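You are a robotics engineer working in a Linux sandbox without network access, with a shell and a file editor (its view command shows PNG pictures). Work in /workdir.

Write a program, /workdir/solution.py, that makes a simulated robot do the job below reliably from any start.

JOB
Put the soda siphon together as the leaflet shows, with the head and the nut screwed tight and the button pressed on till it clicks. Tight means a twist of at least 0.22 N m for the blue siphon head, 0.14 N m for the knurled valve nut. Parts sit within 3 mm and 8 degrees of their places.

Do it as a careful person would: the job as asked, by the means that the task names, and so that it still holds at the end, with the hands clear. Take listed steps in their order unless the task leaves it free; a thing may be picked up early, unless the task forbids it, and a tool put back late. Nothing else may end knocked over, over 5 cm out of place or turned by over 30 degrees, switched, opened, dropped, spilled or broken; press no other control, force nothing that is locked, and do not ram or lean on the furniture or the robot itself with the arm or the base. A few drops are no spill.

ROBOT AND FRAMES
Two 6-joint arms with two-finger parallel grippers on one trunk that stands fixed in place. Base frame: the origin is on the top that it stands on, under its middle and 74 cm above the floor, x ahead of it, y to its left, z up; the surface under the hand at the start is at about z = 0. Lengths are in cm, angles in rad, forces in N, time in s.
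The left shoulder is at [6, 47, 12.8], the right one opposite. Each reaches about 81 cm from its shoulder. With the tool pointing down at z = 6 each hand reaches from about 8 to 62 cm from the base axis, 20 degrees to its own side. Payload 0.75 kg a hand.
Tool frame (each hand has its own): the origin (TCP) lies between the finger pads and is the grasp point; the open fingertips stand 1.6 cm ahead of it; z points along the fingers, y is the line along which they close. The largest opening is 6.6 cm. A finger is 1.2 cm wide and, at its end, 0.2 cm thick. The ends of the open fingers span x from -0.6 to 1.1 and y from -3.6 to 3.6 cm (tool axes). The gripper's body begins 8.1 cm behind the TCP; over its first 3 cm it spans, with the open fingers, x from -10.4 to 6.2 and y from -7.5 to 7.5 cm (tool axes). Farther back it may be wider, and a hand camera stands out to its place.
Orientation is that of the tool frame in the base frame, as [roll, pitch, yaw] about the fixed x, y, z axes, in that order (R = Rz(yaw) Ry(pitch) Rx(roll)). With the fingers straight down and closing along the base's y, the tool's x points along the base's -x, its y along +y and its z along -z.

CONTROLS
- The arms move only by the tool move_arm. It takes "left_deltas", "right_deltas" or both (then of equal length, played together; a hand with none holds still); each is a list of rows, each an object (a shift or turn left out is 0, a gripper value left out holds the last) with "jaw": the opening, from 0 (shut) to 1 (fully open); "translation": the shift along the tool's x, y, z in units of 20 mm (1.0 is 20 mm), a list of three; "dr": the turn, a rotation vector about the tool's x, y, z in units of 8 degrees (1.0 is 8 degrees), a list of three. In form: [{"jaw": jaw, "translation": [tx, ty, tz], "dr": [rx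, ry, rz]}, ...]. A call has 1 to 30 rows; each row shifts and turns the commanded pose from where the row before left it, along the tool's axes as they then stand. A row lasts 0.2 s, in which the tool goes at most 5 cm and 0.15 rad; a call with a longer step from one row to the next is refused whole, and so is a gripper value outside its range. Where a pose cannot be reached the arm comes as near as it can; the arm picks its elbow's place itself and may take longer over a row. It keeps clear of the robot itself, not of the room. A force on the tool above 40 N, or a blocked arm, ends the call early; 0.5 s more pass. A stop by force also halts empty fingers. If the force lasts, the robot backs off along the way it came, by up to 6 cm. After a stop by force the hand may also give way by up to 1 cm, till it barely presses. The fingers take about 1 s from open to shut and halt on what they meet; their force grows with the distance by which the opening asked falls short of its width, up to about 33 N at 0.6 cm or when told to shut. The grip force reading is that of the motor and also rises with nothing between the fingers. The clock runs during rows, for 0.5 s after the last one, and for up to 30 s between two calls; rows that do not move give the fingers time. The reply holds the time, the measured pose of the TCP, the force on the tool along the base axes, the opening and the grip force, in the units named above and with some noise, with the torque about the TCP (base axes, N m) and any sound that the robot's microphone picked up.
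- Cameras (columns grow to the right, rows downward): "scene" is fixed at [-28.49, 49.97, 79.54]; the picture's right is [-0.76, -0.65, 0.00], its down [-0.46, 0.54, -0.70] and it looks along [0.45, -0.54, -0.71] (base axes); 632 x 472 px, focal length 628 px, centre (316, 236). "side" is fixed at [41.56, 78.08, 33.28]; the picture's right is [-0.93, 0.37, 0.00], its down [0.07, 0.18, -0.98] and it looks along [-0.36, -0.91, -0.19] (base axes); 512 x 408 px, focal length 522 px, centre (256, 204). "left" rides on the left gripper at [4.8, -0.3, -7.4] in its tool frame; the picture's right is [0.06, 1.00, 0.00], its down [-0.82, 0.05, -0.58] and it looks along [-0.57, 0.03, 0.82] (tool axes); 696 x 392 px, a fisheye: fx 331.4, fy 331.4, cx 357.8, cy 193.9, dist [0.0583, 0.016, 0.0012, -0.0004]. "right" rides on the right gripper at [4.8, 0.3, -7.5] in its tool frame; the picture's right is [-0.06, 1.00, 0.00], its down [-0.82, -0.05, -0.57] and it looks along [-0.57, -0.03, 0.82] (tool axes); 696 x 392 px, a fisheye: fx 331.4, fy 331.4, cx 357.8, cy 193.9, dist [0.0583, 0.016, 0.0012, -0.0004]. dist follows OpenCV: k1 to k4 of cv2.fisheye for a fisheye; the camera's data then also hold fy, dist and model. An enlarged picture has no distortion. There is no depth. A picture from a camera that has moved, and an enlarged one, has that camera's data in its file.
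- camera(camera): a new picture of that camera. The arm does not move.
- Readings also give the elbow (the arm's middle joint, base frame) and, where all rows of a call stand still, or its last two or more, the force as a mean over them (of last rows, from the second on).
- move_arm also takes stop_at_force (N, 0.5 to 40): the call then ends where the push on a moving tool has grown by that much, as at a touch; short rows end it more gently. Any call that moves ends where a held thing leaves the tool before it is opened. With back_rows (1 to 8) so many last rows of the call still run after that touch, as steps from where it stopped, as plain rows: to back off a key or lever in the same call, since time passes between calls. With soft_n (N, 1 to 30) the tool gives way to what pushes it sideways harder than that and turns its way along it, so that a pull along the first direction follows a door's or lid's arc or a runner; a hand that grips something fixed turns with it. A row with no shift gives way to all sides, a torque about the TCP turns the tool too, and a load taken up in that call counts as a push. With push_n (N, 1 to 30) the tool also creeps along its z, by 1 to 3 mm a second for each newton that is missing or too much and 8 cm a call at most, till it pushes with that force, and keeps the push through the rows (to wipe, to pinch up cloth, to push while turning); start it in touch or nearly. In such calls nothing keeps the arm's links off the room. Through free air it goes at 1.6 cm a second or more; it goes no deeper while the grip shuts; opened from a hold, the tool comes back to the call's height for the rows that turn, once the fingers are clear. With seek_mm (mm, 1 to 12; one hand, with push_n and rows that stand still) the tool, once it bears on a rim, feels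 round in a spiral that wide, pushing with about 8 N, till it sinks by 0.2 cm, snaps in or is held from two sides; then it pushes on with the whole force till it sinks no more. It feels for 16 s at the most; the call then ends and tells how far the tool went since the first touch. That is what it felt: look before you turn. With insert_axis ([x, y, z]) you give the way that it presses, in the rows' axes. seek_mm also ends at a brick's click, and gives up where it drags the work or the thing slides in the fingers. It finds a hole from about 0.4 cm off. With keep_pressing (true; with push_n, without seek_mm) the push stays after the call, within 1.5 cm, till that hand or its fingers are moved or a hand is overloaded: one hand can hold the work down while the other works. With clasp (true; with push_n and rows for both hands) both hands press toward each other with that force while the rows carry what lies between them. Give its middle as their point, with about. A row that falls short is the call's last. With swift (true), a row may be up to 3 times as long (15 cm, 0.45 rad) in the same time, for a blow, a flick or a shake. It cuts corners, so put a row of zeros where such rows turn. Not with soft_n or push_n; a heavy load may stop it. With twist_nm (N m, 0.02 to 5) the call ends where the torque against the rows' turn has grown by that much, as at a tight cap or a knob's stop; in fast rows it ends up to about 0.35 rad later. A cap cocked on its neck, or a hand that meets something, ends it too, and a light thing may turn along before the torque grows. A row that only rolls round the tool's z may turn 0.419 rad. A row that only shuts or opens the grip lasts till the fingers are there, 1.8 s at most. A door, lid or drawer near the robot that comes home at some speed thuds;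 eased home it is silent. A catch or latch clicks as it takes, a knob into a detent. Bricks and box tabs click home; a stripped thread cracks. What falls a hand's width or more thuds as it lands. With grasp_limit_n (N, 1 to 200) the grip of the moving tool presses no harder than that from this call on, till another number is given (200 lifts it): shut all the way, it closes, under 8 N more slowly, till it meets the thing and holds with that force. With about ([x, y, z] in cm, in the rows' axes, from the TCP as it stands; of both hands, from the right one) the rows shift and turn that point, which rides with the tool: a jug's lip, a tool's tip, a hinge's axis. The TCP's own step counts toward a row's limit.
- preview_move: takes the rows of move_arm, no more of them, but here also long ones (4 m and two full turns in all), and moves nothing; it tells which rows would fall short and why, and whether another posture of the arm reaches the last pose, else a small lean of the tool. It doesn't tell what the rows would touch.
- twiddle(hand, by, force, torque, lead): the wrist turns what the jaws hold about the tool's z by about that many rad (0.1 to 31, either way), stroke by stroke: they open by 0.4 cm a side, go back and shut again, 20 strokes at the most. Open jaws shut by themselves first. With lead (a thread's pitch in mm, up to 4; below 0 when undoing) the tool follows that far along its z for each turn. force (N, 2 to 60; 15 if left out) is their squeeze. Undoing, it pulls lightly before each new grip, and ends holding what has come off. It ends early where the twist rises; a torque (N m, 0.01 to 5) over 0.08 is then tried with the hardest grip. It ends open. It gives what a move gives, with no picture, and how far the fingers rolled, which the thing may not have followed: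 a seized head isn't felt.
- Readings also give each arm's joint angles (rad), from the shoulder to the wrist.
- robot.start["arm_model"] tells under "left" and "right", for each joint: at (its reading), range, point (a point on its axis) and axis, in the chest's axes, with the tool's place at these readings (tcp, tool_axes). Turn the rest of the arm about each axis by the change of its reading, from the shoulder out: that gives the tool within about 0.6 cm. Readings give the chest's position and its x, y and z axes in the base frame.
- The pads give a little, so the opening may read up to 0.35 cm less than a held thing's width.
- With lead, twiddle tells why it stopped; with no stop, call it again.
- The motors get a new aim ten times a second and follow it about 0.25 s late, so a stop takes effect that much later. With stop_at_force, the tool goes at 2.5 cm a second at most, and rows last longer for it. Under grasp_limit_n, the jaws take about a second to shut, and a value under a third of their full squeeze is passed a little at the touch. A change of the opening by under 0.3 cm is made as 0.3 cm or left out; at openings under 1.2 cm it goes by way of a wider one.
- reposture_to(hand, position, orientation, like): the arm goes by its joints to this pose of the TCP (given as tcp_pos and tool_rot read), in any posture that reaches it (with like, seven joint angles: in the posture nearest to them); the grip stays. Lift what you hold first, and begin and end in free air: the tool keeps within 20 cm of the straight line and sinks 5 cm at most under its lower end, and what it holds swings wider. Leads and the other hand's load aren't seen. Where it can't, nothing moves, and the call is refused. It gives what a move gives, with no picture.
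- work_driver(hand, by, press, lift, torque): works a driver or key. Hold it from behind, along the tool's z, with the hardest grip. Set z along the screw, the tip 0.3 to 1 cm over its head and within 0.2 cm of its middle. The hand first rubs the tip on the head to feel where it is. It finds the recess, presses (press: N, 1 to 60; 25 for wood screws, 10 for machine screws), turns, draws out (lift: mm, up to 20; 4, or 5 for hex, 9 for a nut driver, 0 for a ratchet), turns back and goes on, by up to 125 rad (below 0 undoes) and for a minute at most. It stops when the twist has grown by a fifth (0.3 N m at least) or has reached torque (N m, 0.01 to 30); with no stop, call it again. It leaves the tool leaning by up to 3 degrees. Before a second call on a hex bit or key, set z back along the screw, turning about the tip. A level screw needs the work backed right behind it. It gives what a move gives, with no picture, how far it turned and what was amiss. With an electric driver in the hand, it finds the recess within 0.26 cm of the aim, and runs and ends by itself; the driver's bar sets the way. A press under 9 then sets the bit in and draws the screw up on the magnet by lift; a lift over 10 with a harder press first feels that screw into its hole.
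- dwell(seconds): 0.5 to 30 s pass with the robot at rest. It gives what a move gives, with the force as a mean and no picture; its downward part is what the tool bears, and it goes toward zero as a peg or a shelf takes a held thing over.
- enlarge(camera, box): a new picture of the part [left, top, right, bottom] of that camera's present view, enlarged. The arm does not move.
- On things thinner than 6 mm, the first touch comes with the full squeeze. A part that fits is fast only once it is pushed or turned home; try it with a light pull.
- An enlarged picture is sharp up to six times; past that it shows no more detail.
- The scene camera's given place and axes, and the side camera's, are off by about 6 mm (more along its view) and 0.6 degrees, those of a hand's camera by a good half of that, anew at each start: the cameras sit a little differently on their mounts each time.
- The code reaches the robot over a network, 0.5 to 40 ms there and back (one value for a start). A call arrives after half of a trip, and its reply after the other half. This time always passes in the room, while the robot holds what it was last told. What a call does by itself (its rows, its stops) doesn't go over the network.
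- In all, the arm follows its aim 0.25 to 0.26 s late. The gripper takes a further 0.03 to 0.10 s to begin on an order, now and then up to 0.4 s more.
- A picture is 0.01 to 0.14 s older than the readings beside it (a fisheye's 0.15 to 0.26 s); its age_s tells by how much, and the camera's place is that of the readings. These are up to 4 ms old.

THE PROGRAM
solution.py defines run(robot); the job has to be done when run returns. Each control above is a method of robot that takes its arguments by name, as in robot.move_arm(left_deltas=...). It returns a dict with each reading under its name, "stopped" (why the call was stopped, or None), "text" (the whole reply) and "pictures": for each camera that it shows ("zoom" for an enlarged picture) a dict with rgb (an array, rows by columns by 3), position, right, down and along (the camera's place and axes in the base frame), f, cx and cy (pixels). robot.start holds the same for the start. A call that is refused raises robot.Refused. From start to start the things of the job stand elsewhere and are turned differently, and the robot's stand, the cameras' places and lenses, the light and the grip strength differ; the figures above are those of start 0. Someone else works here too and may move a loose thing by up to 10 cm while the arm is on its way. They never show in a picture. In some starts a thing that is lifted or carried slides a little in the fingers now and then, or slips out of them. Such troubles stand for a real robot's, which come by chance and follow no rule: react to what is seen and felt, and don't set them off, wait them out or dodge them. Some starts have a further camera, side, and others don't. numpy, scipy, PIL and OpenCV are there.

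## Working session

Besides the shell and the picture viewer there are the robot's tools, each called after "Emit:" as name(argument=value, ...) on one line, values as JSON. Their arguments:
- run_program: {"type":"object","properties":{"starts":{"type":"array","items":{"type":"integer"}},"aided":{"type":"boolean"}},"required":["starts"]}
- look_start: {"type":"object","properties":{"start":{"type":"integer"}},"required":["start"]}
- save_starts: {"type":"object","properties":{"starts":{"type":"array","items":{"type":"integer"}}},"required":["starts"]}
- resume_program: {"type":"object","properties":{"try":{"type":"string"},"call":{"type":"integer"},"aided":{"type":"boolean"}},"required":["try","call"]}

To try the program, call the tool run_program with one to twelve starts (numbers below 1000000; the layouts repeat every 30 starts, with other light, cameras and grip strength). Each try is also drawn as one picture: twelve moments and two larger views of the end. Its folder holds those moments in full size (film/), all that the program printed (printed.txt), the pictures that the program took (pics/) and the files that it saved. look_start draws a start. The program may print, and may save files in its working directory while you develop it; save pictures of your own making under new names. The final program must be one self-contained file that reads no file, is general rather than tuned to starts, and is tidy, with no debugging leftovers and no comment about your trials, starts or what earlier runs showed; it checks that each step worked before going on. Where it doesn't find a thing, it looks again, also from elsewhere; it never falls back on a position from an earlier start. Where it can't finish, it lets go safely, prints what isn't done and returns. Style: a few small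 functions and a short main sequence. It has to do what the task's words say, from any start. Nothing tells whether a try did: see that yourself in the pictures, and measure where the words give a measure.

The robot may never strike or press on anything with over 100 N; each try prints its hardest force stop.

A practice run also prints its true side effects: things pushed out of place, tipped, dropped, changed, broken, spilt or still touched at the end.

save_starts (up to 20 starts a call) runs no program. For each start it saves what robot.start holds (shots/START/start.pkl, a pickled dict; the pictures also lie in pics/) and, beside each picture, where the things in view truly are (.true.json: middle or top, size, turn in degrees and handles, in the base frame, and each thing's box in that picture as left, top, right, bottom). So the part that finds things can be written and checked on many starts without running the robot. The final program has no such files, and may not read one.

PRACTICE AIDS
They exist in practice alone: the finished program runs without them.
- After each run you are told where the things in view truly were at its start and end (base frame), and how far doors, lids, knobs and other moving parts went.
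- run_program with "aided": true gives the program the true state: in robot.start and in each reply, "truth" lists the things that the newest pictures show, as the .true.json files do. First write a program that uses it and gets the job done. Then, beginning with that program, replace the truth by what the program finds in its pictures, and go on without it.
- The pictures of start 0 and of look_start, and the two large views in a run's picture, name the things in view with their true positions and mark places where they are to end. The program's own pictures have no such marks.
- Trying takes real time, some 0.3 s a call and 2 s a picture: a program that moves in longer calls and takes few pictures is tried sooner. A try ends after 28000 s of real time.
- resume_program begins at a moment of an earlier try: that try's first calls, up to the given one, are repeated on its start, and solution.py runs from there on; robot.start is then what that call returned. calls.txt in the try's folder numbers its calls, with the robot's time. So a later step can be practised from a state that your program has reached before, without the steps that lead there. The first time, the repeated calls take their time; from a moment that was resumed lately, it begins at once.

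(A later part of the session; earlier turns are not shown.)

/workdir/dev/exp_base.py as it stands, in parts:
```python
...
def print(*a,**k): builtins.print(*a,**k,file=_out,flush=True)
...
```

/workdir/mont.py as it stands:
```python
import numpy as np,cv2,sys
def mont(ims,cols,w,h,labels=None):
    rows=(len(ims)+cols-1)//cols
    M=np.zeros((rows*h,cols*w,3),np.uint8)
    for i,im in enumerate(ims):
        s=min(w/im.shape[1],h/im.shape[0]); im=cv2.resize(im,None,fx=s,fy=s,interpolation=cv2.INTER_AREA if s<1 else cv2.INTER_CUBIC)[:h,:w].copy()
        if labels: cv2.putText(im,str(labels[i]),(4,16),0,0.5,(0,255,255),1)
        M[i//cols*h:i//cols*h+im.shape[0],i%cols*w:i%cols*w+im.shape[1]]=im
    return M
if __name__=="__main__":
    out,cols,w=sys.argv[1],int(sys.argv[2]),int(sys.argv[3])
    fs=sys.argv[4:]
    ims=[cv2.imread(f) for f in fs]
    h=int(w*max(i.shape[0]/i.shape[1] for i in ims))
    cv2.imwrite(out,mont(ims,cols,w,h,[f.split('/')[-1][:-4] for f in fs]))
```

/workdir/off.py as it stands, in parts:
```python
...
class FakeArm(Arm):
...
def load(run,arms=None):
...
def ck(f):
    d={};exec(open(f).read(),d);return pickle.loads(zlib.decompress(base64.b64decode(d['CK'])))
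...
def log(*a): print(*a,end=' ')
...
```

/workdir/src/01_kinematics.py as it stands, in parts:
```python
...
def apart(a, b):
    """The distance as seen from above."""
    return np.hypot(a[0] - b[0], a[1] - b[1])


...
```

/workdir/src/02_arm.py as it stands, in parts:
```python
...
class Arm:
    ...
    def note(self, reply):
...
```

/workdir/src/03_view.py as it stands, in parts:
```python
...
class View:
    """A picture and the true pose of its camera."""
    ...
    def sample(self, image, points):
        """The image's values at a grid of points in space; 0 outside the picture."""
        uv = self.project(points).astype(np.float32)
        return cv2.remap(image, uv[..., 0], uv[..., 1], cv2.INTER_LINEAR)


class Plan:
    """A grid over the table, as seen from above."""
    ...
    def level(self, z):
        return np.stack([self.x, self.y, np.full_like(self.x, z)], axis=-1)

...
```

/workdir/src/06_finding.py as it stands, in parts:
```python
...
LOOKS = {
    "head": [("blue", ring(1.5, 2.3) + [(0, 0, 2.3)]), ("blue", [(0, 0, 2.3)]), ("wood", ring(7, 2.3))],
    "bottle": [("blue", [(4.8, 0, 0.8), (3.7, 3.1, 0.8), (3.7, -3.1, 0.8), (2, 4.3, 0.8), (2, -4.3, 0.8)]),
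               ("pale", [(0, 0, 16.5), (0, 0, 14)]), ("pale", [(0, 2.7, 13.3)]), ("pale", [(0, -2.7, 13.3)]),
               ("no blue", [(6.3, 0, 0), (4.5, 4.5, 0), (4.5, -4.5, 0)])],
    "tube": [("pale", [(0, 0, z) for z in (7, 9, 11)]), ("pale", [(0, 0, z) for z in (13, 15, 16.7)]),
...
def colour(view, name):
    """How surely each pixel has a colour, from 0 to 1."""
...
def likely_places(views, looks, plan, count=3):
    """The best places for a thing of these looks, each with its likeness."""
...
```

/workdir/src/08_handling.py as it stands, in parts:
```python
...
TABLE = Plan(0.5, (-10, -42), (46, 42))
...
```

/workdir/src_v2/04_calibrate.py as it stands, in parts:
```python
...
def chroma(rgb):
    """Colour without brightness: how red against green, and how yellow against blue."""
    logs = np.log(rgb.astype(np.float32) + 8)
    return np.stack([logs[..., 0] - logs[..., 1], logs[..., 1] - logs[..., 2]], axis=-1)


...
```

```bash
cd /workdir && cut -c1-220 runs/030_start81/out.txt | head -60; cat src/06_finding.py
```

```text
CHECKPOINT bottle0 call 58 t 107.0
find head 63 [ 14.  -15.5   0. ] [(0.79, 1.8), (0.39, 1.8), (0.36, 1.8)]
found head [ 11.53 -15.44   3.  ] [ 0.96  0.04 -0.27] 0.79 terr [-0.39 -1.51  0.5 ] tilt 105
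find bottle 68 [ 0.5 28.   0. ] [(0.87, 0.0)]
found bottle [ 0.37 27.43  0.  ] [0. 0. 1.] 0.87 terr [-0.33  0.13 -0.05] tilt 0
move bottle left (np.float64(0.9764422234509815), 0.3) [13.95 -1.21 17.31] [-1.41 48.86 17.31  0.    0.3 ]
pick bottle 72 left 0.98 0.3 [ 0.28 27.59 -0.04] [-0.09  0.16 -0.04] 0.76 terr [-0.42  0.29 -0.09] tilt 0
pick bottle 75 left 0.98 0.3 [ 0.28 27.58 -0.05] [-0.09  0.15 -0.06] 0.79 terr [-0.42  0.28 -0.1 ] tilt 0
[77] at grip p [ 0.19 27.33 17.25] e [ 0.08 -0.    0.  ] er [-0.34 -0.09  0.45] lag [-2  4 -1 -1 -3 -4] F [1.5, 2.3, 4.0] M [0.15, -0.02, 0.02] o 6.6 0.1
[78] gripped p [ 0.17 27.35 17.23] e [ 0.06  0.02 -0.02] er [-0.29  0.01  0.48] lag [-1  4 -2 -3 -3 -4] F [-2.5, 1.2, 5.7] M [-0.16, -0.22, -0.01] o 3.47 27.8
[79] lifted p [ 0.16 27.39 20.21] e [ 0.04  0.06 -0.04] er [ 0.41 -0.62 -0.27] lag [ -2 -31 -21  -3   9  -5] F [-0.5, -2.4, -13.8] M [-0.38, 0.26, -0.01] o 3.47 28.1
[83] put p [14.05 -1.36 18.11] e [ 0.1  -0.16  0.3 ] er [-0.78 -0.12 -0.09] lag [ -2 -11  -6   2  -7   0] F [-0.2, -3.5, 3.3] M [0.41, 0.07, 0.0] o 3.47 27.9
find bottle 91 [14.18 -1.91  0.  ] [(0.8, 0.0)]
found bottle [14.32 -2.06 -0.06] [0. 0. 1.] 0.8 terr [-0.68  0.24 -0.11] tilt 0
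move bottle right (np.float64(1.3877926098078377), 0) [ 27.5 -24.   17.2] [ 0.82 31.48 17.2   0.    0.  ]
pick bottle 94 right 1.39 0 [14.39 -2.09 -0.08] [ 0.07 -0.03 -0.02] 0.81 terr [-0.61  0.21 -0.13] tilt 0
pick bottle 97 right 1.39 0 [14.38 -2.08 -0.08] [ 0.06 -0.03 -0.02] 0.8 terr [-0.62  0.22 -0.13] tilt 0
[101] at grip p [14.42 -2.02 17.26] e [0.03 0.07 0.14] er [-0.16  0.05 -0.  ] lag [  3 -40  11  -3 -15  -2] F [2.7, 8.2, 1.2] M [-0.14, 0.09, -0.03] o 6.6 0.2
[102] gripped p [14.44 -2.01 17.24] e [0.06 0.07 0.12] er [ 0.14 -0.23  0.14] lag [  2 -36   4   1  -6  -1] F [3.9, 21.1, 7.0] M [-0.6, -0.02, -0.01] o 3.22 28.2
[103] lifted p [14.25 -1.99 20.36] e [-0.13  0.09  0.24] er [0.09 0.19 0.19] lag [  2 -50 -12  -1  -4   5] F [0.8, -1.9, -13.6] M [0.37, -0.15, 0.03] o 3.22 27.9
[107] press 7 z 17.42 e [ 0.02 -0.02 -0.16] push -4 F [1.2, 0.8, 2.6]
[108] press 7 z 17.35 e [ 0.04 -0.03  0.17] push 4 F [3.0, 3.8, 18.2]
[109] press 7 z 17.35 e [ 0.04 -0.02  0.32] push 7 F [4.0, 4.2, 20.2]
[109] put p [ 27.54 -24.02  17.35] e [ 0.04 -0.02  0.32] er [-0.05 -0.15  0.07] lag [  3   2  10   5 -15   4] F [4.0, 4.2, 20.2] M [-0.66, 0.43, -0.02] o 3.22 28.3
find bottle 116 [ 27.45 -24.09   0.  ] [(0.79, 0.0)]
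found bottle [ 27.3  -24.04   0.02] [0. 0. 1.] 0.79 terr [-0.8   0.26 -0.03] tilt 0
CHECKPOINT tube0 call 116 t 221.8
find tube 120 [ -6.5 -21.    0.4] [(0.13, 0.0)]
find tube 121 [-31.46 -19.8    0.5 ] [(0.26, 1.5), (0.26, 1.5), (0.24, 1.5)]
find tube 122 [-30.26 -13.8    0.5 ] [(0.25, 1.5), (0.23, 1.5), (0.22, 1.5)]
find tube 126 [ -6.5 -21.    0.4] [(0.11, 0.0)]
find tube 127 [-31.86 -11.4    0.5 ] [(0.29, 1.5), (0.24, 1.5), (0.18, 1.5)]
find tube 128 [-32.66 -15.     0.5 ] [(0.27, 1.5), (0.21, 1.5), (0.19, 1.5)]
find tube 132 [ -6.5 -21.    0.4] [(0.12, 0.0)]
find tube 188 [19.25 -3.    0.5 ] [(0.44, 1.4), (0.34, 1.5), (0.31, 1.5)]
find tube 189 [20.05 -3.    0.5 ] [(0.38, 1.5), (0.37, 1.5), (0.3, 1.5)]
find tube 190 [19.25  1.4   0.5 ] [(0.45, 1.4), (0.25, 1.6), (0.24, 1.5)]
find tube 194 [19.25 -3.    0.5 ] [(0.34, 1.5), (0.3, 1.5), (0.24, 1.5)]
find tube 195 [20.05 -3.4   0.5 ] [(0.34, 1.5), (0.33, 1.5), (0.31, 1.5)]
find tube 196 [26.05 -3.4   0.5 ] [(0.33, 1.5), (0.29, 1.4), (0.27, 1.5)]
find tube 200 [19.25 -3.    0.5 ] [(0.31, 1.5), (0.28, 1.5), (0.26, 1.5)]
find tube 201 [19.65 -3.    0.5 ] [(0.29, 1.5), (0.28, 1.5), (0.25, 1.5)]
find tube 202 [19.25 10.6   0.5 ] [(0.31, 1.5), (0.27, 1.5), (0.27, 1.5)]
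find tube 207 [19.25 10.5   0.5 ] [(0.37, 1.5), (0.36, 1.4), (0.32, 1.5)]
find tube 208 [19.65 10.5   0.5 ] [(0.39, 1.4), (0.29, 1.5), (0.27, 1.5)]
find tube 209 [19.25  2.9   0.5 ] [(0.38, 1.4), (0.3, 1.5), (0.26, 1.5)]
find tube 213 [19.25 10.5   0.5 ] [(0.33, 1.5), (0.31, 1.5), (0.26, 1.5)]
find tube 214 [19.25  4.9   0.5 ] [(0.34, 1.5), (0.31, 1.5), (0.31, 1.6)]
find tube 215 [18.85 10.1   0.5 ] [(0.36, 1.4), (0.26, 1.5), (0.26, 1.5)]
find tube 219 [19.25 10.5   0.5 ] [(0.28, 1.5), (0.25, 1.5), (0.24, 1.5)]
find tube 220 [20.45 12.1   0.5 ] [(0.27, 1.5), (0.23, 1.5), (0.21, 1.5)]
find tube 221 [22.85  3.7   0.5 ] [(0.27, 1.5), (0.22, 1.5), (0.18, 1.5)]
find tube 225 [19.25  4.    0.5 ] [(0.43, 1.4), (0.27, 1.6), (0.25, 1.5)]
find tube 226 [19.65  3.2   0.5 ] [(0.41, 1.4), (0.26, 1.5), (0.23, 1.5)]
find tube 227 [23.65 13.2   0.5 ] [(0.19, 1.5), (0.17, 1.5), (0.15, 1.5)]
find tube 231 [19.25  4.    0.5 ] [(0.44, 1.4), (0.29, 1.5), (0.25, 1.5)]
find tube 232 [19.65  3.6   0.5 ] [(0.39, 1.4), (0.26, 1.6), (0.25, 1.5)]
find tube 233 [28.85 16.4   0.5 ] [(0.23, 1.5), (0.2, 1.5), (0.19, 1.5)]
find tube 237 [19.25  4.    0.5 ] [(0.43, 1.5), (0.31, 1.6), (0.29, 1.6)]
find tube 238 [10.45  9.2   0.5 ] [(0.2, 1.5), (0.19, 1.5), (0.18, 1.5)]
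# ---------------------------------------------------------------- finding the parts by their colours

def ring(radius, z, n=6):
    return [(radius * np.cos(a), radius * np.sin(a), z) for a in np.arange(n) * 2 * np.pi / n]


# For each part, the colours seen at points round its foot: (toward the camera, sideways, up).
LOOKS = {
    "head": [("blue", ring(1.5, 2.3) + [(0, 0, 2.3)]), ("blue", [(0, 0, 2.3)]), ("wood", ring(7, 2.3))],
    "bottle": [("blue", [(4.8, 0, 0.8), (3.7, 3.1, 0.8), (3.7, -3.1, 0.8), (2, 4.3, 0.8), (2, -4.3, 0.8)]),
               ("pale", [(0, 0, 16.5), (0, 0, 14)]), ("pale", [(0, 2.7, 13.3)]), ("pale", [(0, -2.7, 13.3)]),
               ("no blue", [(6.3, 0, 0), (4.5, 4.5, 0), (4.5, -4.5, 0)])],
    "tube": [("pale", [(0, 0, z) for z in (7, 9, 11)]), ("pale", [(0, 0, z) for z in (13, 15, 16.7)]),
             ("no pale", [(0, y, z) for y in (-1.5, 1.5) for z in (7, 10, 13)]), ("no pale", ring(2, 4))],
    "button": [("deep red", ring(0.7, 1.3)), ("red", [(0, 0, 1.3)]), ("wood", ring(2.6, 0.8))],
    "seal": [("red", ring(1.05, 0.8)), ("no deep red", ring(0.5, 0.8)), ("wood", ring(2.6, 0.4))],
    "pin": [("brass", [(0, 0, z) for z in (5, 5.6, 6.5, 7.3, 8.1)])],
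    "nut": [("pale", ring(0.95, 1.6, 3)), ("pale", ring(-0.95, 1.6, 3)), ("wood", ring(2.8, 0.8, 8))],
}
FALLEN_LOOKS = dict(LOOKS, tube=[("pale", ring(0.6, 1.4) + [(0, 0, 1.4)]), ("no pale", ring(3.2, 1.0, 10))],
                    pin=[("brass", ring(0.3, 0.6) + [(0, 0, 0.6)])])
CLOSE_LOOKS = dict(FALLEN_LOOKS, bottle=[("pale", ring(3.4, 12.8, 8)), ("pale", ring(1.5, 17.5)),
                                         ("no pale", ring(7.0, 11.0, 10))])


def learn_colours(arm, views):
    """Notes which pixels the open fingers cover, and how the table's wood looks to this camera."""
    red = np.sort([view.rgb[..., 0] for view in views], axis=0)[-2]
    arm.unhidden = cv2.erode(np.float32(red > 0.55 * np.median(red[:100])), np.ones((7, 7)))
    table = Plan(1.0, (0, -30), (28, 30)).level(0.0)
    arm.wood = np.median(np.vstack([v.sample(chroma(v.rgb), table)[v.sample(arm.unhidden, table) > 0.5]
                                    for v in views]), axis=0)


def colour(view, name):
    """How surely each pixel has a colour, from 0 to 1."""
    if not hasattr(view, "colours"):
        a, b = np.moveaxis(chroma(cv2.GaussianBlur(view.rgb, (0, 0), 0.8)) - view.arm.wood, -1, 0)
        red, blue, brass, grey = (np.clip(x, 0, 1) for x in
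                                  ((a - 0.15) / 0.15, (-b - 0.4) / 0.2, (b - 0.15) / 0.2, (-a - 0.1) / 0.1))
        view.colours = {"red": red, "blue": blue, "brass": brass, "pale": grey * (1 - blue),
                        "deep red": np.clip((a - 0.45) / 0.2, 0, 1), "wood": 1 - np.max([red, blue, brass, grey], axis=0)}
    return 1 - view.colours[name[3:]] if name.startswith("no ") else view.colours[name]


def likeness(views, looks, plan):
    """For each place on the plan, how well the views agree that a thing of these looks stands there."""
    seen, agree = np.zeros((2, len(looks), *plan.x.shape))
    for view in views:
        foot = plan.level(0.0)
        toward = unit((view.c - foot) * [1, 1, 0] + 1e-6)
        sideways = np.cross(UP, toward)
        weight = np.clip(40 / np.linalg.norm(view.c - foot, axis=-1), 0, 1) ** 3
        for k, (name, probes) in enumerate(looks):
            image = np.dstack([view.arm.unhidden, view.arm.unhidden * colour(view, name)])
            total = sum(view.sample(image, foot + x * toward + y * sideways + z * UP) for x, y, z in probes)
            seen[k] += weight * total[..., 0] / len(probes)
            agree[k] += weight * total[..., 1] / len(probes)
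    return np.prod(agree / (seen + 0.3), axis=0)


def likely_places(views, looks, plan, count=3):
    """The best places for a thing of these looks, each with its likeness."""
    score, places = cv2.GaussianBlur(likeness(views, looks, plan), (0, 0), 0.6), []
    for _ in range(count):
        row, column = np.unravel_index(np.argmax(score), score.shape)
        places.append((plan.points([column, row]), score[row, column]))
        score[np.hypot(plan.x - plan.x[row, column], plan.y - plan.y[row, column]) < 3.5] = 0
    return places
```

```bash
cd /workdir && cat off.py; cat src/04_calibrate.py src/07_routes.py; ls runs/030_start81/pics | head -20
```

```text
# offline helpers
import glob,pickle,sys,time,json,os
for f in sorted(glob.glob('/workdir/src/[01]*.py')): exec(compile(open(f).read(),f,'exec'))
np.set_printoptions(precision=2,suppress=True,linewidth=200)
from mont import mont
class FakeArm(Arm):
    def __init__(s,side):
        s.heard="";s.side=side;s.offsets=np.zeros(6);s.mount=np.zeros(6);s.aim=s.goal=np.zeros(6);s.load=0;s.held=None;s.wall=57;s.way=np.zeros(6)
def load(run,arms=None):
    "all pictures of a run as Views (attribute n = call number)"
    log=pickle.load(open(run+'/log.pkl','rb'));arms=arms or [FakeArm('left'),FakeArm('right')];views=[];truth={};files=[f for f in sorted(glob.glob(run+'/pics/*.png'),key=lambda f:int(os.path.basename(f).split('_')[0])) if not os.path.basename(f).startswith('000_')]
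    files=files[len(files)-sum(n in('camera','enlarge') for n,_,_ in log):]
    for i,(name,k,r) in enumerate(log):
        if 'left_tcp_pos' in r:
            for a in arms: a.note(r)
        for t in r.get('truth') or []: truth[t['name'].split()[-1]]=t
        if name in('camera','enlarge'):
            c='zoom' if name=='enlarge' else k['camera'];p=dict(r['pictures'][c])
            f=files.pop(0);assert f.endswith(c+'.png'),(f,c)
            if 'rgb' not in p: p['rgb']=cv2.imread(f)[...,::-1].copy()
            arm={'left':arms[0],'right':arms[1]}.get(k['camera'])
            v=View(p,arm);v.n=k.get('n',i);v.file=f;v.cam=k['camera'];v.truth=dict(truth);v.opening=arm.opening if arm else None;views.append(v)
    return arms,views,truth
def draw(v,parts,blockers=(),im=None,col=(0,255,0)):
    im=np.ascontiguousarray(np.clip(255*(v.rgb[...,::-1]/255.)**.8,0,255).astype(np.uint8)) if im is None else im
    for p in parts:
        pts,_=p.edges(v,[b for b in list(blockers)+list(parts) if b is not p])
        for u in v.project(pts): cv2.circle(im,(int(round(u[0]*4)),int(round(u[1]*4))),5,col,-1,cv2.LINE_AA,2)
    return im
def calarms(f):
    d={};exec(open(f).read(),d);arms=[FakeArm('left'),FakeArm('right')]
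    for a,(o,m) in zip(arms,d['CAL']): a.offsets=np.array(o);a.mount=np.array(m)
    return arms
def loadcal(run):
    arms=[FakeArm('left'),FakeArm('right')]
    cal=eval([l for l in open(run+'/out.txt') if l.startswith('CAL')][0][4:])
    for a,(o,m) in zip(arms,cal): a.offsets=np.array(o);a.mount=np.array(m)
    return load(run,arms)
import base64,zlib
def ck(f):
    d={};exec(open(f).read(),d);return pickle.loads(zlib.decompress(base64.b64decode(d['CK'])))
def loadck(run,f=None):
    st=ck(f or sorted(glob.glob(run+'/ck_*.txt'))[0]);arms=[FakeArm('left'),FakeArm('right')]
    for a,d in zip(arms,st['arms']): a.offsets,a.mount,a.wood,a.unhidden=d['offsets'],d['mount'],d['wood'],np.float32(d['unhidden'])
    return load(run,arms)
class VF(Fingers):
    def __init__(s,v): (s.p,s.R),s.opening=v.tool,v.opening
def log(*a): print(*a,end=' ')
def bench_of(f):
    st=ck(f);b=Bench.__new__(Bench);b.arms=[FakeArm('left'),FakeArm('right')];b.slack=0;b.rise=0
    b.parts={k:Part(*v) for k,v in st['parts'].items()}; b.fixtures=np.float64(st['fixtures']); b.main=b.arms[st['main']]; b.helper=b.other(b.main); b.__dict__.update(st['extra'])
    for a,d in zip(b.arms,st['arms']): a.__dict__.update(d); a.held=None if d['held'] is None else Part(*d['held'])
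    return b
# ---------------------------------------------------------------- calibration

SURVEY = np.array([[1.26, -0.07, 1.58, -0.38, 1.20, -2.38], [1.26, 0.19, 1.29, -0.23, 1.48, -1.82],
                   [1.01, -0.18, 1.74, -0.10, 1.79, -0.40], [1.31, 0.22, 0.98, 0.19, 1.82, -0.08],
                   [1.18, -0.17, 1.61, 0.56, 1.21, 1.08], [1.07, 0.26, 1.18, 0.48, 1.68, 1.65],
                   [1.31, 0.40, 0.91, -0.02, 1.94, 2.00], [0.92, 0.35, 1.11, 0.48, 2.04, 2.36]])
PARK = np.array([0.3, -0.25, 1.55, 0.0, 1.75, 0.0])


def chroma(rgb):
    """Colour without brightness: how red against green, and how yellow against blue."""
    logs = np.log(rgb.astype(np.float32) + 8)
    return np.stack([logs[..., 0] - logs[..., 1], logs[..., 1] - logs[..., 2]], axis=-1)


def grain_marks(view, plan):
    """Distinct spots in the table's grain: their rays in the camera's axes, and what they look like."""
    table = plan.level(0.0)
    rgb = view.sample(view.rgb, table)
    tint = chroma(cv2.GaussianBlur(rgb, (0, 0), 1.5))
    wood = (tint[..., 0] > 0.22) & (tint[..., 0] < 0.8) & (tint[..., 1] > 0.15)
    wood &= np.linalg.norm(table - view.c, axis=-1) < 2 * view.c[2]
    wood = cv2.erode(cv2.morphologyEx(wood.astype(np.uint8), cv2.MORPH_CLOSE, np.ones((5, 5))), np.ones((11, 11)))
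    shade = np.log(rgb.sum(axis=-1, dtype=np.float32) + 10)
    shade = cv2.GaussianBlur(shade, (0, 0), 1.0) - cv2.GaussianBlur(shade, (0, 0), 10)
    marks, looks = cv2.SIFT_create(2500, contrastThreshold=0.01).detectAndCompute(
        np.clip(128 + 700 * shade, 0, 255).astype(np.uint8), wood)
    spots = plan.points(np.reshape([m.pt for m in marks], (-1, 2)))
    return spots, (spots - view.c) @ view.R, looks


def grain_matches(views, slack):
    """For each two views, the rays to the spots that both show no farther than `slack` apart."""
    plan = Plan(0.12)
    marks = [grain_marks(view, plan) for view in views]
    matches = []
    for (i, a), (j, b) in itertools.combinations(enumerate(marks), 2):
        if min(len(a[0]), len(b[0])) < 10:
            continue
        near = np.linalg.norm(a[0][:, None] - b[0][None], axis=-1) < max(slack, 2.0)
        pairs = [(m[0].queryIdx, m[0].trainIdx)
                 for m in cv2.BFMatcher().knnMatch(a[2], b[2], k=2, mask=near.astype(np.uint8))
                 if len(m) == 2 and m[0].distance < min(0.75 * m[1].distance, 280)]
        if len(pairs) < 10:
            continue
        ia, ib = np.array(pairs).T
        agree = cv2.estimateAffine2D(np.float32(a[0][ia, :2]), np.float32(b[0][ib, :2]), ransacReprojThreshold=0.25)[1]
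        keep = (agree[:, 0] > 0) & (np.linalg.norm(a[0][ia] - b[0][ib], axis=1) < slack)
        if keep.sum() >= 10:
            matches.append((i, j, a[1][ia[keep]], b[1][ib[keep]]))
    return matches


def ground_hits(view, rays):
    """Where rays meet the table, and how that shifts with the joint offsets and the camera's mount."""
    ways = rays @ view.R.T
    reach = ways * (-view.c[2] / ways[:, 2:])
    R = view.tool[1]
    motions = np.hstack([jacobian(view.arm.side, view.q, view.c), np.kron(np.eye(2), R)]).T
    shifts = motions[None, :, :3] + np.cross(motions[None, :, 3:], reach[:, None])
    shifts -= ways[:, None] * (shifts[..., 2:] / ways[:, None, 2:])
    return (view.c + reach)[:, :2], shifts[..., :2].transpose(0, 2, 1)


def calibrate(arms, views):
    """Finds the joint offsets and camera mounts under which all views agree on the table's grain."""
    spread = np.r_[np.tile([0.04] * 6 + [0.4] * 3 + [0.007] * 3, 2), [0.0007] * 6 * len(views)]
    columns = [np.r_[12 * arms.index(v.arm) + np.arange(12), 24 + 6 * k + np.arange(6)] for k, v in enumerate(views)]
    x = np.zeros(len(spread))
    for slack, scales in ((9.0, (3, 2, 1, 0.5, 0.3, 0.2, 0.1)), (0.5, (0.1, 0.07, 0.07))):
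        matches = grain_matches(views, slack)
        for scale in scales:
            H, g, misses = np.diag(spread ** -2), -x / spread ** 2, []
            for i, j, rays_i, rays_j in matches:
                (a, da), (b, db) = ground_hits(views[i], rays_i), ground_hits(views[j], rays_j)
                J = np.zeros((len(a), 2, len(x)))
                J[:, :, columns[i]] += np.dstack([da, da[..., :6]])
                J[:, :, columns[j]] -= np.dstack([db, db[..., :6]])
                misses.append(np.linalg.norm(a - b, axis=1))
                weight = np.repeat(min(1, 30 / len(a)) / 0.08 ** 2 / (1 + (misses[-1] / scale) ** 2) ** 1.5, 2)
                J = J.reshape(-1, len(x))
                H, g = H + J.T @ (J * weight[:, None]), g - J.T @ (weight * (a - b).ravel())
            x = x + np.linalg.solve(H, g)
            for view, c in zip(views, columns):
                view.place(x[c[:6]] + x[c[12:]], x[c[6:12]])
    if len(matches) < len(views) or np.median(np.concatenate(misses)) > 0.15:
        raise Trouble("the views of the table don't agree")
    for k, arm in enumerate(arms):
        arm.recalibrate(x[12 * k:12 * k + 6], x[12 * k + 6:12 * k + 12])



# ---------------------------------------------------------------- keeping clear of things

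def balls_along(start, end, radius, spacing=2.5):
    points = np.linspace(start, end, int(np.linalg.norm(np.subtract(end, start)) / spacing) + 2)
    return np.c_[points, np.full(len(points), radius)]


MAST = np.vstack([[0, 0, 2.5, 5.7], [0, 0, 6.5, 4.5], balls_along((0, 0, 8), (-14, 0, 50), 2.5)])
PLINTH = np.vstack([[*(z * UP + 9.3 * way), 2.1] for way in circle(UP, 24) for z in (2.0, 6.5)]
                   + [[0, 0, 11, 7], balls_along((-9, 0, 2), (-15, 0, 2), 8)])
PLINTHS = np.vstack([PLINTH + [*shoulder[:2], 0, 0] for shoulder in SHOULDER.values()])
FINGER_BOXES = np.array([[(-0.6, -0.8, 0.0), (1.1, 0.8, 1.6)], [(-1.2, -1.6, -2.0), (1.7, 1.6, 0.0)],
                         [(-1.8, -2.4, -4.0), (2.1, 2.4, -2.0)], [(-2.3, -3.2, -6.0), (2.5, 3.2, -4.0)],
                         [(-2.7, -4.0, -8.1), (2.7, 4.0, -6.0)]])  # tool frame, with the fingers shut
BODY_BOXES = np.array([[(-4, -7.5, -11.5), (4, 7.5, -8.1)], [(-4, -4, -23), (4, 4, -8.1)],
                       [(0, -1.7, -9.5), (6.4, 1.7, -6.2)], [(-10.4, -3, -14), (0, 3, -8.1)],
                       [(-13, -3, -15), (0, 3, -10.5)]])
HAND_BOXES = np.vstack([FINGER_BOXES + np.array([[0, -OPEN / 2, 0], [0, OPEN / 2, 0]]), BODY_BOXES])
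HAND_MIDDLES, HAND_HALVES = HAND_BOXES.mean(axis=1), np.diff(HAND_BOXES, axis=1)[:, 0] / 2


def arm_balls(arm):
    p, R, joints, _ = chain(arm.side, arm.q)
    return np.vstack([balls_along(joints[1], joints[2], 5, 4), balls_along(joints[2], joints[3], 5, 4),
                      balls_along(joints[3], p, 5, 4), [*(p + R @ [-2, 0, -11]), 11]])


def block_balls(tube, pin):
    """Balls that fill the block in which the dip tube and the pin stand."""
    R = about_z(bearing(tube - pin))
    return np.array([[*(at_height((tube + pin) / 2, z) + R @ [x, y, 0]), 1.3]
                     for x in np.linspace(-4.8, 4.8, 7) for y in (-1.8, 0, 1.8) for z in (1.0, 3.3)])


def wood_seen(views, plan):
    """For each place on the plan, how many views show it, and how many of them show wood there."""
    return sum(view.sample(np.dstack([view.arm.unhidden, view.arm.unhidden * colour(view, "wood")]), plan.level(0.0))
               for view in views).transpose(2, 0, 1)


def table_end(views, side):
    """How far out to one side the wood goes; a wall may stand there."""
    plan = Plan(1.0, (19, -70), (33, 70.5))
    seen, wood = wood_seen([view for view in views if view.arm.side == side], plan).sum(axis=2)
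    out = plan.y[:, 0] * np.sign(SHOULDER[side][1])
    bare = out[(out > 56) & (wood < 0.5 * seen + 0.1)]
    return bare.min() - 1 if len(bare) else 57.0


def leaflet_balls(views):
    """Balls over what hides the wood at the table's far and near side, taken to slope up like the leaflet."""
    plan = Plan(1.0, (-22, -42), (58, 42))
    seen, wood = wood_seen(views, plan)
    covered = ndimage.binary_opening(wood < 0.2 * seen + 0.01, np.ones((14, 4)))
    depth = np.cumsum(covered & (plan.x > 24), axis=1) + np.cumsum((covered & (plan.x < -6))[:, ::-1], axis=1)[:, ::-1]
    height = np.minimum(1.4 * ndimage.maximum_filter(depth, (3, 1)), 28)
    tops = np.stack([plan.x, plan.y, height - 1.5], axis=-1)[::2][height[::2] > 0]
    tops = tops[np.abs(tops[:, 0] - 15) < 40]
    return np.c_[tops, np.full(len(tops), 1.2)]


def segment_distance(points, start, end):
    along = np.clip((points - start) @ (end - start) / np.sum((end - start) ** 2), 0, 1)
    return np.linalg.norm(points - start - along[:, None] * (end - start), axis=1)


def clearance(arm, q, balls, held=None):
    """The least gap from the arm, and the part in its hand, to the balls, the table and the wall."""
    if q is None:
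        return -np.inf
    p, R, joints, _ = chain(arm.side, q)
    balls = balls[np.linalg.norm(balls[:, :3] - (p + joints[3]) / 2, axis=1) < 32]
    local = (balls[:, :3] - p) @ R
    gaps = np.linalg.norm(np.maximum(np.abs(local[:, None] - HAND_MIDDLES) - HAND_HALVES, 0), axis=-1).min(axis=1)
    gaps = np.minimum(gaps, segment_distance(balls[:, :3], joints[2], joints[3]) - 4)
    if held is not None:
        radius, height = held.polar(local)
        widest = 6.0 if held.name == "head" else held.shape.radius
        beyond = np.maximum([radius - widest, np.abs(height - held.height / 2) - held.height / 2], 0)
        gaps = np.minimum(gaps, np.hypot(*beyond) + 0.7)
    table = (p[2] + HAND_MIDDLES @ R[2] - HAND_HALVES @ np.abs(R[2]))[3:].min()
    wall = arm.wall - max(abs(joints[2, 1]) + 6, abs(joints[3, 1]) + 10, abs(p[1]) + 13)
    return min((gaps - balls[:, 3]).min(initial=9), table, wall)


def leg(side, start, end, speed):
    """Joint angles, row by row, from one stance to another; None if the joints don't allow it."""
    change = end - start
    length = np.linalg.norm([change[0] * max(start[1], end[1]), change[1], change[2]])
    path = []
    for f in eased(max(length / (0.2 * speed), np.hypot(change[0] + change[3], change[4]) / 0.12)):
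        q = inverse(side, *stance_pose(side, start + change * f))
        if not within_limits(q) or q[4] < 0.2 or path and np.abs(q - path[-1]).max() > 0.4:
            return None
        path.append(q)
    return path


def raised(side, numbers, z):
    """The stance at least z high, drawn in as far as that needs."""
    numbers = np.array([*numbers[:2], max(z, numbers[2]), *numbers[3:]])
    while numbers[1] > 15 and posture(side, *stance_pose(side, numbers)) is None:
        numbers[1] -= 2
    return numbers


def detours(side, start, end):
    """Lists of stances to pass on the way, the more direct ones first."""
    random = np.random.default_rng(0)
    yield []
    for z in np.arange(min(start[2], end[2]) + 3, 44, 3):
        up, over = raised(side, start, z), raised(side, end, z)
        yield from ([raised(side, (start + end) / 2, z)], [up], [over], [up, over])
        for _ in range(12):
            aside = raised(side, start + (end - start) * random.random(5) + random.normal(0, [0.2, 8, 0, 0, 0]), z)
            yield from ([aside], [up, aside, over])


def route(arm, p, R, balls, speed):
    """Joint angles, row by row, that take the tool to a pose and keep clear of the balls."""
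    side = arm.side
    start, end = stance(side, *forward(side, arm.goal)), stance(side, p, R)
    ends = [clearance(arm, q, balls, arm.held) for q in (arm.goal, inverse(side, p, R))]
    for margin in (2.0, 1.0, 0.3):
        for stops in detours(side, start, end):
            stops = [start, *stops, end]
            legs = [leg(side, a, b, speed) for a, b in zip(stops, stops[1:]) if np.abs(a - b).max() > 1e-6]
            if None in legs:
                continue
            path = sum(legs, [])
            needs = np.minimum(margin, np.minimum(ends[0] - 0.2 + 0.15 * np.arange(len(path)),
                                                  ends[1] - 0.2 + 0.15 * np.arange(len(path))[::-1]))
            if all(clearance(arm, q, balls, arm.held) > need for q, need in zip(path, needs)):
                return path
    raise Trouble(f"the {side} arm has no clear way to {np.round(p, 1)}")
000_left.json
000_left.png
000_right.json
000_right.png
000_scene.json
000_scene.png
000_side.json
000_side.png
010_left.json
010_left.png
014_left.json
014_left.png
018_left.json
018_left.png
022_left.json
022_left.png
026_left.json
026_left.png
029_left.json
029_left.png
```

```bash
cd /workdir && cat > t31.py <<'E'
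# survey views cached -> coarse detection margins
from off import *
import multiprocessing as mp
def survey_views(run):
    cks=glob.glob(run+'/ck_bottle0.txt')
    if not cks: return None
    st=ck(cks[0]);arms=[FakeArm('left'),FakeArm('right')]
    for a,d in zip(arms,st['arms']): a.offsets,a.mount,a.wood,a.unhidden=d['offsets'],d['mount'],d['wood'],np.float32(d['unhidden'])
    L=pickle.load(open(run+'/log.pkl','rb'));files=[f for f in sorted(glob.glob(run+'/pics/*.png'),key=lambda f:int(os.path.basename(f).split('_')[0])) if not os.path.basename(f).startswith('000_')]
    views=[];truth={}
    for name,k,r in L:
        if 'left_tcp_pos' in r:
            for a in arms: a.note(r)
        for t in r.get('truth') or []: truth[t['name'].split()[-1]]=t
        if name=='camera':
            p=dict(r['pictures'][k['camera']]);f=files.pop(0);p['rgb']=cv2.imread(f)[...,::-1].copy()
            views.append(View(p,arms[k['camera']=='right']));views[-1].file=f
            if len(views)==16: break
    return views,truth
def one(run):
    got=survey_views(run)
    if not got: return ''
    views,truth=got;s=os.path.basename(run)[4:].ljust(9)
    for name,looks in LOOKS.items():
        pl=likely_places(views,looks,TABLE,6);c=np.array(truth[name]['centre']);tol=4 if name=='head' else 2.5
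        good=[v for p,v in pl if apart(p,c)<tol];bad=[v for p,v in pl if apart(p,c)>=tol+2]
        s+=' %s %.2f/%.2f%s'%(name[:3],max(good+[0]),max(bad+[0]),'!' if max(good+[0])<1.5*max(bad+[0]) else ' ')
    return s
if __name__=='__main__':
    runs=sorted(glob.glob('runs/02[2-8]_*')+glob.glob('runs/03*'))
    with mp.Pool(4) as pool:
        for s in pool.imap(one,runs):
            if s: print(s)
E
nproc; OMP_NUM_THREADS=1 timeout 560 python3 t31.py
```

```text
2
start64   hea 0.75/0.06  bot 0.34/0.16  tub 0.52/0.19  but 0.72/0.07  sea 0.63/0.24  pin 0.73/0.14  nut 0.64/0.43!
start65   hea 0.91/0.21  bot 0.40/0.02  tub 0.53/0.21  but 0.59/0.04  sea 0.74/0.22  pin 0.72/0.07  nut 0.80/0.45 
start66   hea 0.81/0.07  bot 0.23/0.17! tub 0.36/0.21  but 0.50/0.02  sea 0.73/0.35  pin 0.69/0.34  nut 0.78/0.41 
start67   hea 0.90/0.02  bot 0.20/0.03  tub 0.32/0.18  but 0.72/0.41  sea 0.26/0.20! pin 0.75/0.66! nut 0.78/0.42 
start68   hea 0.89/0.06  bot 0.28/0.05  tub 0.45/0.21  but 0.33/0.18  sea 0.45/0.62! pin 0.67/0.19  nut 0.79/0.44 
start69   hea 0.87/0.04  bot 0.21/0.19! tub 0.37/0.19  but 0.37/0.06  sea 0.73/0.41  pin 0.65/0.16  nut 0.85/0.51 
start70   hea 0.81/0.06  bot 0.25/0.09  tub 0.45/0.18  but 0.68/0.05  sea 0.73/0.27  pin 0.67/0.25  nut 0.78/0.42 
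start71   hea 0.82/0.03  bot 0.17/0.19! tub 0.36/0.18  but 0.62/0.11  sea 0.62/0.17  pin 0.71/0.15  nut 0.78/0.42 
start72   hea 0.91/0.10  bot 0.27/0.03  tub 0.34/0.21  but 0.47/0.00  sea 0.10/0.38! pin 0.73/0.30  nut 0.78/0.44 
start73   hea 0.91/0.10  bot 0.27/0.01  tub 0.40/0.22  but 0.62/0.04  sea 0.74/0.22  pin 0.65/0.12  nut 0.77/0.44 
start74   hea 0.90/0.04  bot 0.23/0.02  tub 0.52/0.21  but 0.41/0.08  sea 0.56/0.46! pin 0.58/0.14  nut 0.78/0.42 
start86   hea 0.72/0.15  bot 0.30/0.27! tub 0.44/0.19  but 0.37/0.04  sea 0.75/0.46  pin 0.59/0.23  nut 0.82/0.51 
start75   hea 0.87/0.13  bot 0.34/0.06  tub 0.42/0.20  but 0.62/0.05  sea 0.72/0.32  pin 0.64/0.17  nut 0.77/0.43 
start76   hea 0.86/0.01  bot 0.14/0.06  tub 0.37/0.17  but 0.47/0.03  sea 0.57/0.18  pin 0.68/0.12  nut 0.70/0.44 
start77   hea 0.92/0.02  bot 0.15/0.22! tub 0.43/0.19  but 0.58/0.12  sea 0.54/0.27  pin 0.67/0.17  nut 0.78/0.52!
start79   hea 0.79/0.01  bot 0.12/0.05  tub 0.32/0.17  but 0.16/0.01  sea 0.35/0.41! pin 0.54/0.41! nut 0.59/0.47!
start80   hea 0.91/0.06  bot 0.18/0.05  tub 0.24/0.23! but 0.57/0.02  sea 0.23/0.31! pin 0.62/0.22  nut 0.70/0.45 
start82   hea 0.91/0.24  bot 0.47/0.06  tub 0.41/0.26  but 0.72/0.04  sea 0.75/0.21  pin 0.72/0.02  nut 0.65/0.43 
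start100  hea 0.81/0.07  bot 0.27/0.10  tub 0.50/0.18  but 0.81/0.04  sea 0.70/0.19  pin 0.68/0.09  nut 0.76/0.42 
start81   hea 0.87/0.10  bot 0.10/0.04  tub 0.16/0.17! but 0.09/0.07! sea 0.66/0.40  pin 0.57/0.29  nut 0.53/0.44!
start83   hea 0.72/0.10  bot 0.28/0.30! tub 0.37/0.20  but 0.38/0.24  sea 0.53/0.46! pin 0.72/0.18  nut 0.78/0.54!
start84   hea 0.87/0.08  bot 0.28/0.03  tub 0.45/0.21  but 0.75/0.12  sea 0.70/0.25  pin 0.67/0.14  nut 0.81/0.51 
start85   hea 0.91/0.21  bot 0.25/0.03  tub 0.32/0.24! but 0.17/0.05  sea 0.65/0.46! pin 0.73/0.44  nut 0.79/0.40 
start87   hea 0.92/0.23  bot 0.40/0.07  tub 0.49/0.23  but 0.69/0.10  sea 0.65/0.26  pin 0.66/0.26  nut 0.83/0.46 
start88   hea 0.93/0.16  bot 0.33/0.07  tub 0.32/0.20  but 0.48/0.01  sea 0.73/0.33  pin 0.73/0.28  nut 0.83/0.42 
start89   hea 0.80/0.04  bot 0.25/0.04  tub 0.35/0.20  but 0.64/0.01  sea 0.53/0.28  pin 0.63/0.47! nut 0.55/0.43!
start90   hea 0.90/0.02  bot 0.12/0.04  tub 0.36/0.21  but 0.67/0.05  sea 0.70/0.22  pin 0.72/0.08  nut 0.73/0.45 
start91   hea 0.87/0.17  bot 0.41/0.05  tub 0.40/0.21  but 0.52/0.14  sea 0.64/0.42  pin 0.73/0.08  nut 0.82/0.42 
start92   hea 0.86/0.02  bot 0.21/0.00  tub 0.34/0.17  but 0.52/0.08  sea 0.37/0.31! pin 0.76/0.10  nut 0.75/0.41 
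start93   hea 0.86/0.05  bot 0.29/0.06  tub 0.53/0.20  but 0.64/0.04  sea 0.71/0.20  pin 0.66/0.14  nut 0.72/0.49!
```

```bash
cd /workdir && cat > t32.py <<'E'
from t31 import *
run=sys.argv[1]
views,truth=survey_views(run)
ims=[]
for k in map(int,sys.argv[2:]):
    v=views[k];a=v.rgb[...,::-1]
    col=np.dstack([colour(v,'blue'),colour(v,'pale'),colour(v,'red')])*255
    col=np.maximum(col,np.dstack([0*col[...,0],colour(v,'brass')*200,colour(v,'brass')*255]))
    ims.append(np.hstack([a,np.uint8(col)]))
cv2.imwrite('/tmp/a.png',np.vstack(ims))
print(views[0].arm.wood,views[-1].arm.wood)
E
python3 t32.py runs/030_start81 1 3 10
```

```text
[0.27 0.36] [0.38 0.33]
```

View /tmp/a.png

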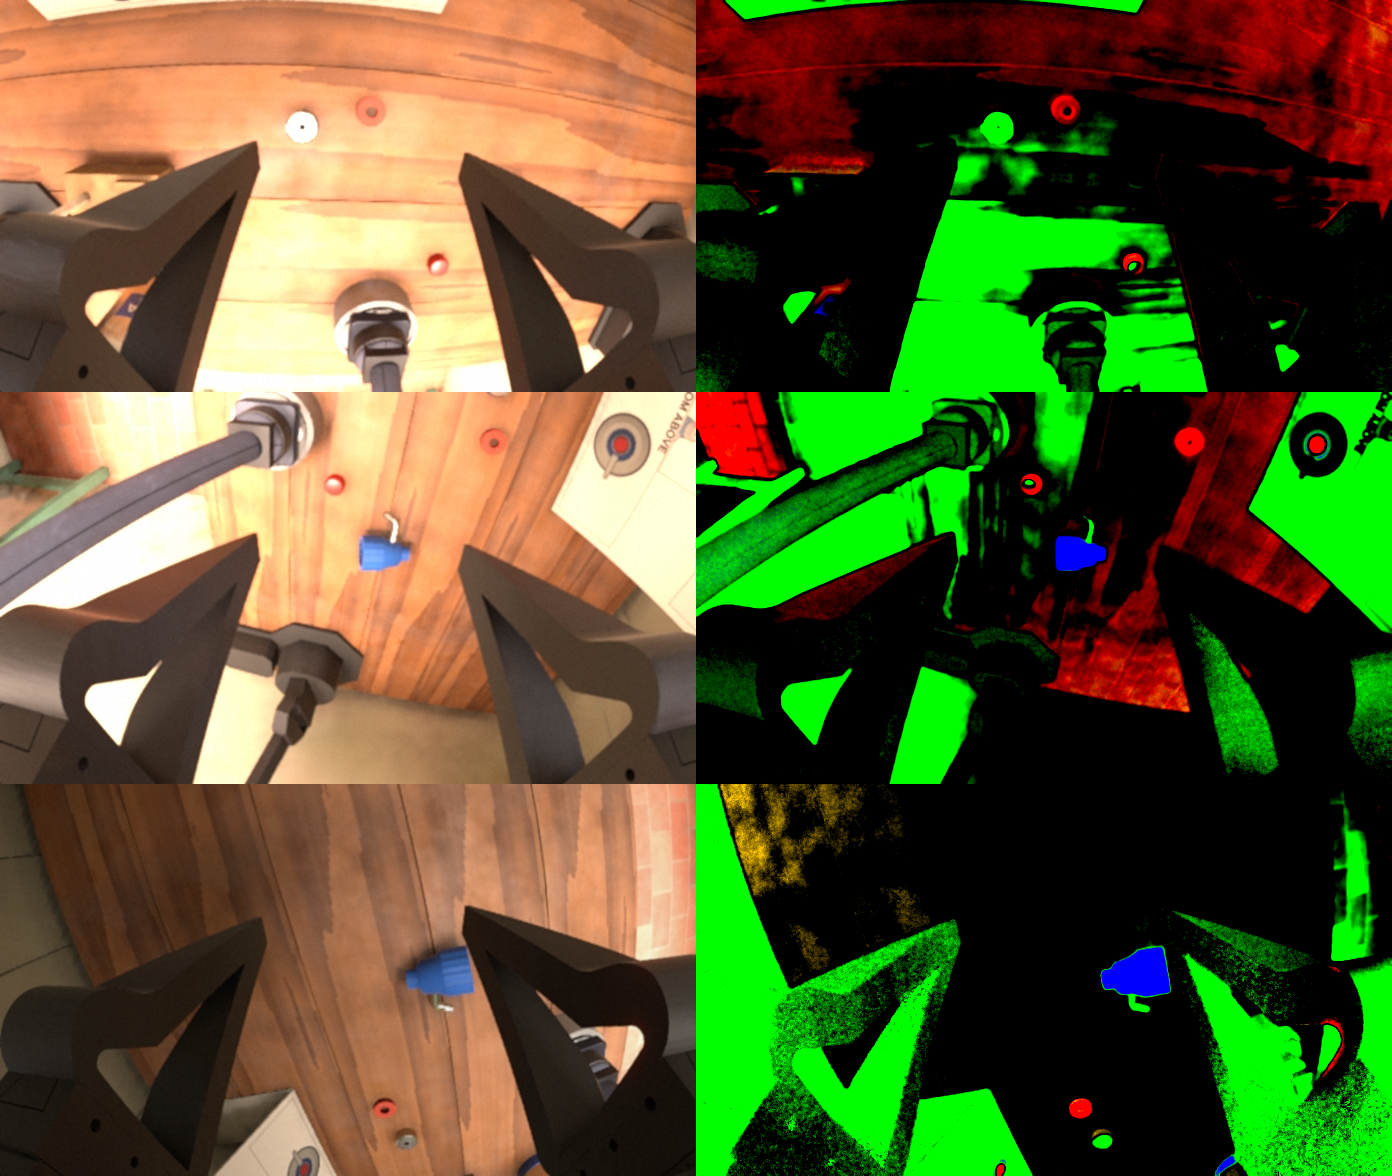

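```bash
cd /workdir && cat > t33.py <<'E'
from t31 import *
table=Plan(1.0,(0,-30),(28,30)).level(0.0)
for run in sorted(glob.glob('runs/02[5-8]_*')+glob.glob('runs/03*')):
    got=survey_views(run)
    if not got: continue
    views,truth=got;s=os.path.basename(run)[4:].ljust(9)
    for vs in (views[:8],views[8:]):
        arm=vs[0].arm
        px=np.vstack([v.sample(v.rgb,table)[v.sample(arm.unhidden,table)>0.5] for v in vs])
        ok=px[:,0]<245
        s+=' | R %3d clip %.2f %.2f %.2f wood %s unclipped %s'%(np.median(px[:,0]),*(px>250).mean(axis=0),arm.wood,np.median(chroma(px[ok]),axis=0))
    print(s)
E
python3 t33.py
```

```text
start64   | R 110 clip 0.00 0.00 0.00 wood [0.38 0.37] unclipped [0.39 0.37] | R 140 clip 0.00 0.00 0.00 wood [0.37 0.34] unclipped [0.37 0.34]
start65   | R 166 clip 0.00 0.00 0.00 wood [0.38 0.34] unclipped [0.38 0.34] | R 173 clip 0.00 0.00 0.00 wood [0.36 0.35] unclipped [0.37 0.36]
start66   | R 156 clip 0.00 0.00 0.00 wood [0.36 0.4 ] unclipped [0.36 0.4 ] | R 183 clip 0.03 0.00 0.00 wood [0.38 0.38] unclipped [0.38 0.38]
start67   | R 147 clip 0.01 0.00 0.00 wood [0.36 0.36] unclipped [0.36 0.36] | R 172 clip 0.04 0.01 0.00 wood [0.33 0.34] unclipped [0.33 0.34]
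start68   | R 140 clip 0.00 0.00 0.00 wood [0.36 0.32] unclipped [0.35 0.32] | R 132 clip 0.00 0.00 0.00 wood [0.37 0.33] unclipped [0.37 0.33]
start69   | R 128 clip 0.01 0.01 0.01 wood [0.3  0.28] unclipped [0.3  0.28] | R 122 clip 0.00 0.00 0.00 wood [0.27 0.23] unclipped [0.27 0.24]
start70   | R 156 clip 0.00 0.00 0.00 wood [0.36 0.32] unclipped [0.36 0.32] | R 170 clip 0.02 0.01 0.00 wood [0.35 0.29] unclipped [0.35 0.29]
start71   | R 147 clip 0.00 0.00 0.00 wood [0.35 0.37] unclipped [0.35 0.37] | R 153 clip 0.01 0.00 0.00 wood [0.38 0.39] unclipped [0.39 0.39]
start72   | R 147 clip 0.00 0.00 0.00 wood [0.3  0.27] unclipped [0.3  0.27] | R 160 clip 0.01 0.00 0.00 wood [0.31 0.28] unclipped [0.31 0.29]
start73   | R 168 clip 0.00 0.00 0.00 wood [0.33 0.3 ] unclipped [0.33 0.3 ] | R 161 clip 0.00 0.00 0.00 wood [0.32 0.3 ] unclipped [0.32 0.3 ]
start74   | R 176 clip 0.00 0.00 0.00 wood [0.34 0.3 ] unclipped [0.34 0.31] | R 154 clip 0.00 0.00 0.00 wood [0.38 0.35] unclipped [0.38 0.35]
start86   | R 171 clip 0.01 0.01 0.00 wood [0.29 0.28] unclipped [0.29 0.29] | R 144 clip 0.00 0.00 0.00 wood [0.33 0.32] unclipped [0.33 0.32]
start75   | R 124 clip 0.00 0.00 0.00 wood [0.38 0.33] unclipped [0.38 0.33] | R 127 clip 0.00 0.00 0.00 wood [0.39 0.36] unclipped [0.39 0.36]
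start76   | R 134 clip 0.00 0.00 0.00 wood [0.32 0.33] unclipped [0.32 0.33] | R 154 clip 0.00 0.00 0.00 wood [0.33 0.33] unclipped [0.33 0.33]
start77   | R 174 clip 0.01 0.01 0.01 wood [0.32 0.32] unclipped [0.32 0.32] | R 152 clip 0.00 0.00 0.00 wood [0.36 0.34] unclipped [0.36 0.34]
start79   | R 194 clip 0.14 0.01 0.01 wood [0.3 0.3] unclipped [0.31 0.31] | R 184 clip 0.03 0.00 0.00 wood [0.35 0.33] unclipped [0.35 0.33]
start80   | R 142 clip 0.00 0.00 0.00 wood [0.35 0.36] unclipped [0.36 0.36] | R 158 clip 0.00 0.00 0.00 wood [0.39 0.36] unclipped [0.38 0.36]
start82   | R 169 clip 0.00 0.00 0.00 wood [0.34 0.31] unclipped [0.34 0.31] | R 162 clip 0.00 0.00 0.00 wood [0.38 0.35] unclipped [0.38 0.35]
start100  | R 109 clip 0.00 0.00 0.00 wood [0.26 0.24] unclipped [0.26 0.25] | R 119 clip 0.00 0.00 0.00 wood [0.18 0.2 ] unclipped [0.18 0.2 ]
start81   | R 254 clip 0.78 0.08 0.01 wood [0.27 0.36] unclipped [0.46 0.36] | R 177 clip 0.01 0.00 0.00 wood [0.38 0.33] unclipped [0.38 0.33]
start83   | R 133 clip 0.01 0.00 0.00 wood [0.34 0.3 ] unclipped [0.34 0.31] | R 152 clip 0.01 0.01 0.01 wood [0.31 0.3 ] unclipped [0.31 0.3 ]
start84   | R 112 clip 0.00 0.00 0.00 wood [0.34 0.33] unclipped [0.33 0.31] | R 139 clip 0.00 0.00 0.00 wood [0.34 0.3 ] unclipped [0.34 0.3 ]
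start85   | R 160 clip 0.00 0.00 0.00 wood [0.35 0.34] unclipped [0.35 0.34] | R 184 clip 0.02 0.00 0.00 wood [0.37 0.38] unclipped [0.37 0.38]
start87   | R 175 clip 0.00 0.00 0.00 wood [0.41 0.4 ] unclipped [0.41 0.4 ] | R 153 clip 0.00 0.00 0.00 wood [0.39 0.38] unclipped [0.39 0.38]
start88   | R 148 clip 0.00 0.00 0.00 wood [0.29 0.25] unclipped [0.29 0.25] | R 160 clip 0.02 0.00 0.00 wood [0.3  0.25] unclipped [0.31 0.25]
start89   | R 158 clip 0.01 0.00 0.00 wood [0.31 0.31] unclipped [0.31 0.3 ] | R 173 clip 0.02 0.00 0.00 wood [0.32 0.31] unclipped [0.32 0.31]
start90   | R 128 clip 0.00 0.00 0.00 wood [0.3  0.28] unclipped [0.3  0.28] | R 134 clip 0.00 0.00 0.00 wood [0.29 0.26] unclipped [0.28 0.25]
start91   | R 118 clip 0.00 0.00 0.00 wood [0.37 0.34] unclipped [0.37 0.34] | R 119 clip 0.00 0.00 0.00 wood [0.3  0.32] unclipped [0.3  0.31]
start92   | R 140 clip 0.00 0.00 0.00 wood [0.36 0.38] unclipped [0.36 0.39] | R 161 clip 0.01 0.00 0.00 wood [0.36 0.36] unclipped [0.36 0.37]
start93   | R 153 clip 0.00 0.00 0.00 wood [0.31 0.27] unclipped [0.31 0.27] | R 152 clip 0.00 0.00 0.00 wood [0.32 0.31] unclipped [0.32 0.3 ]
```

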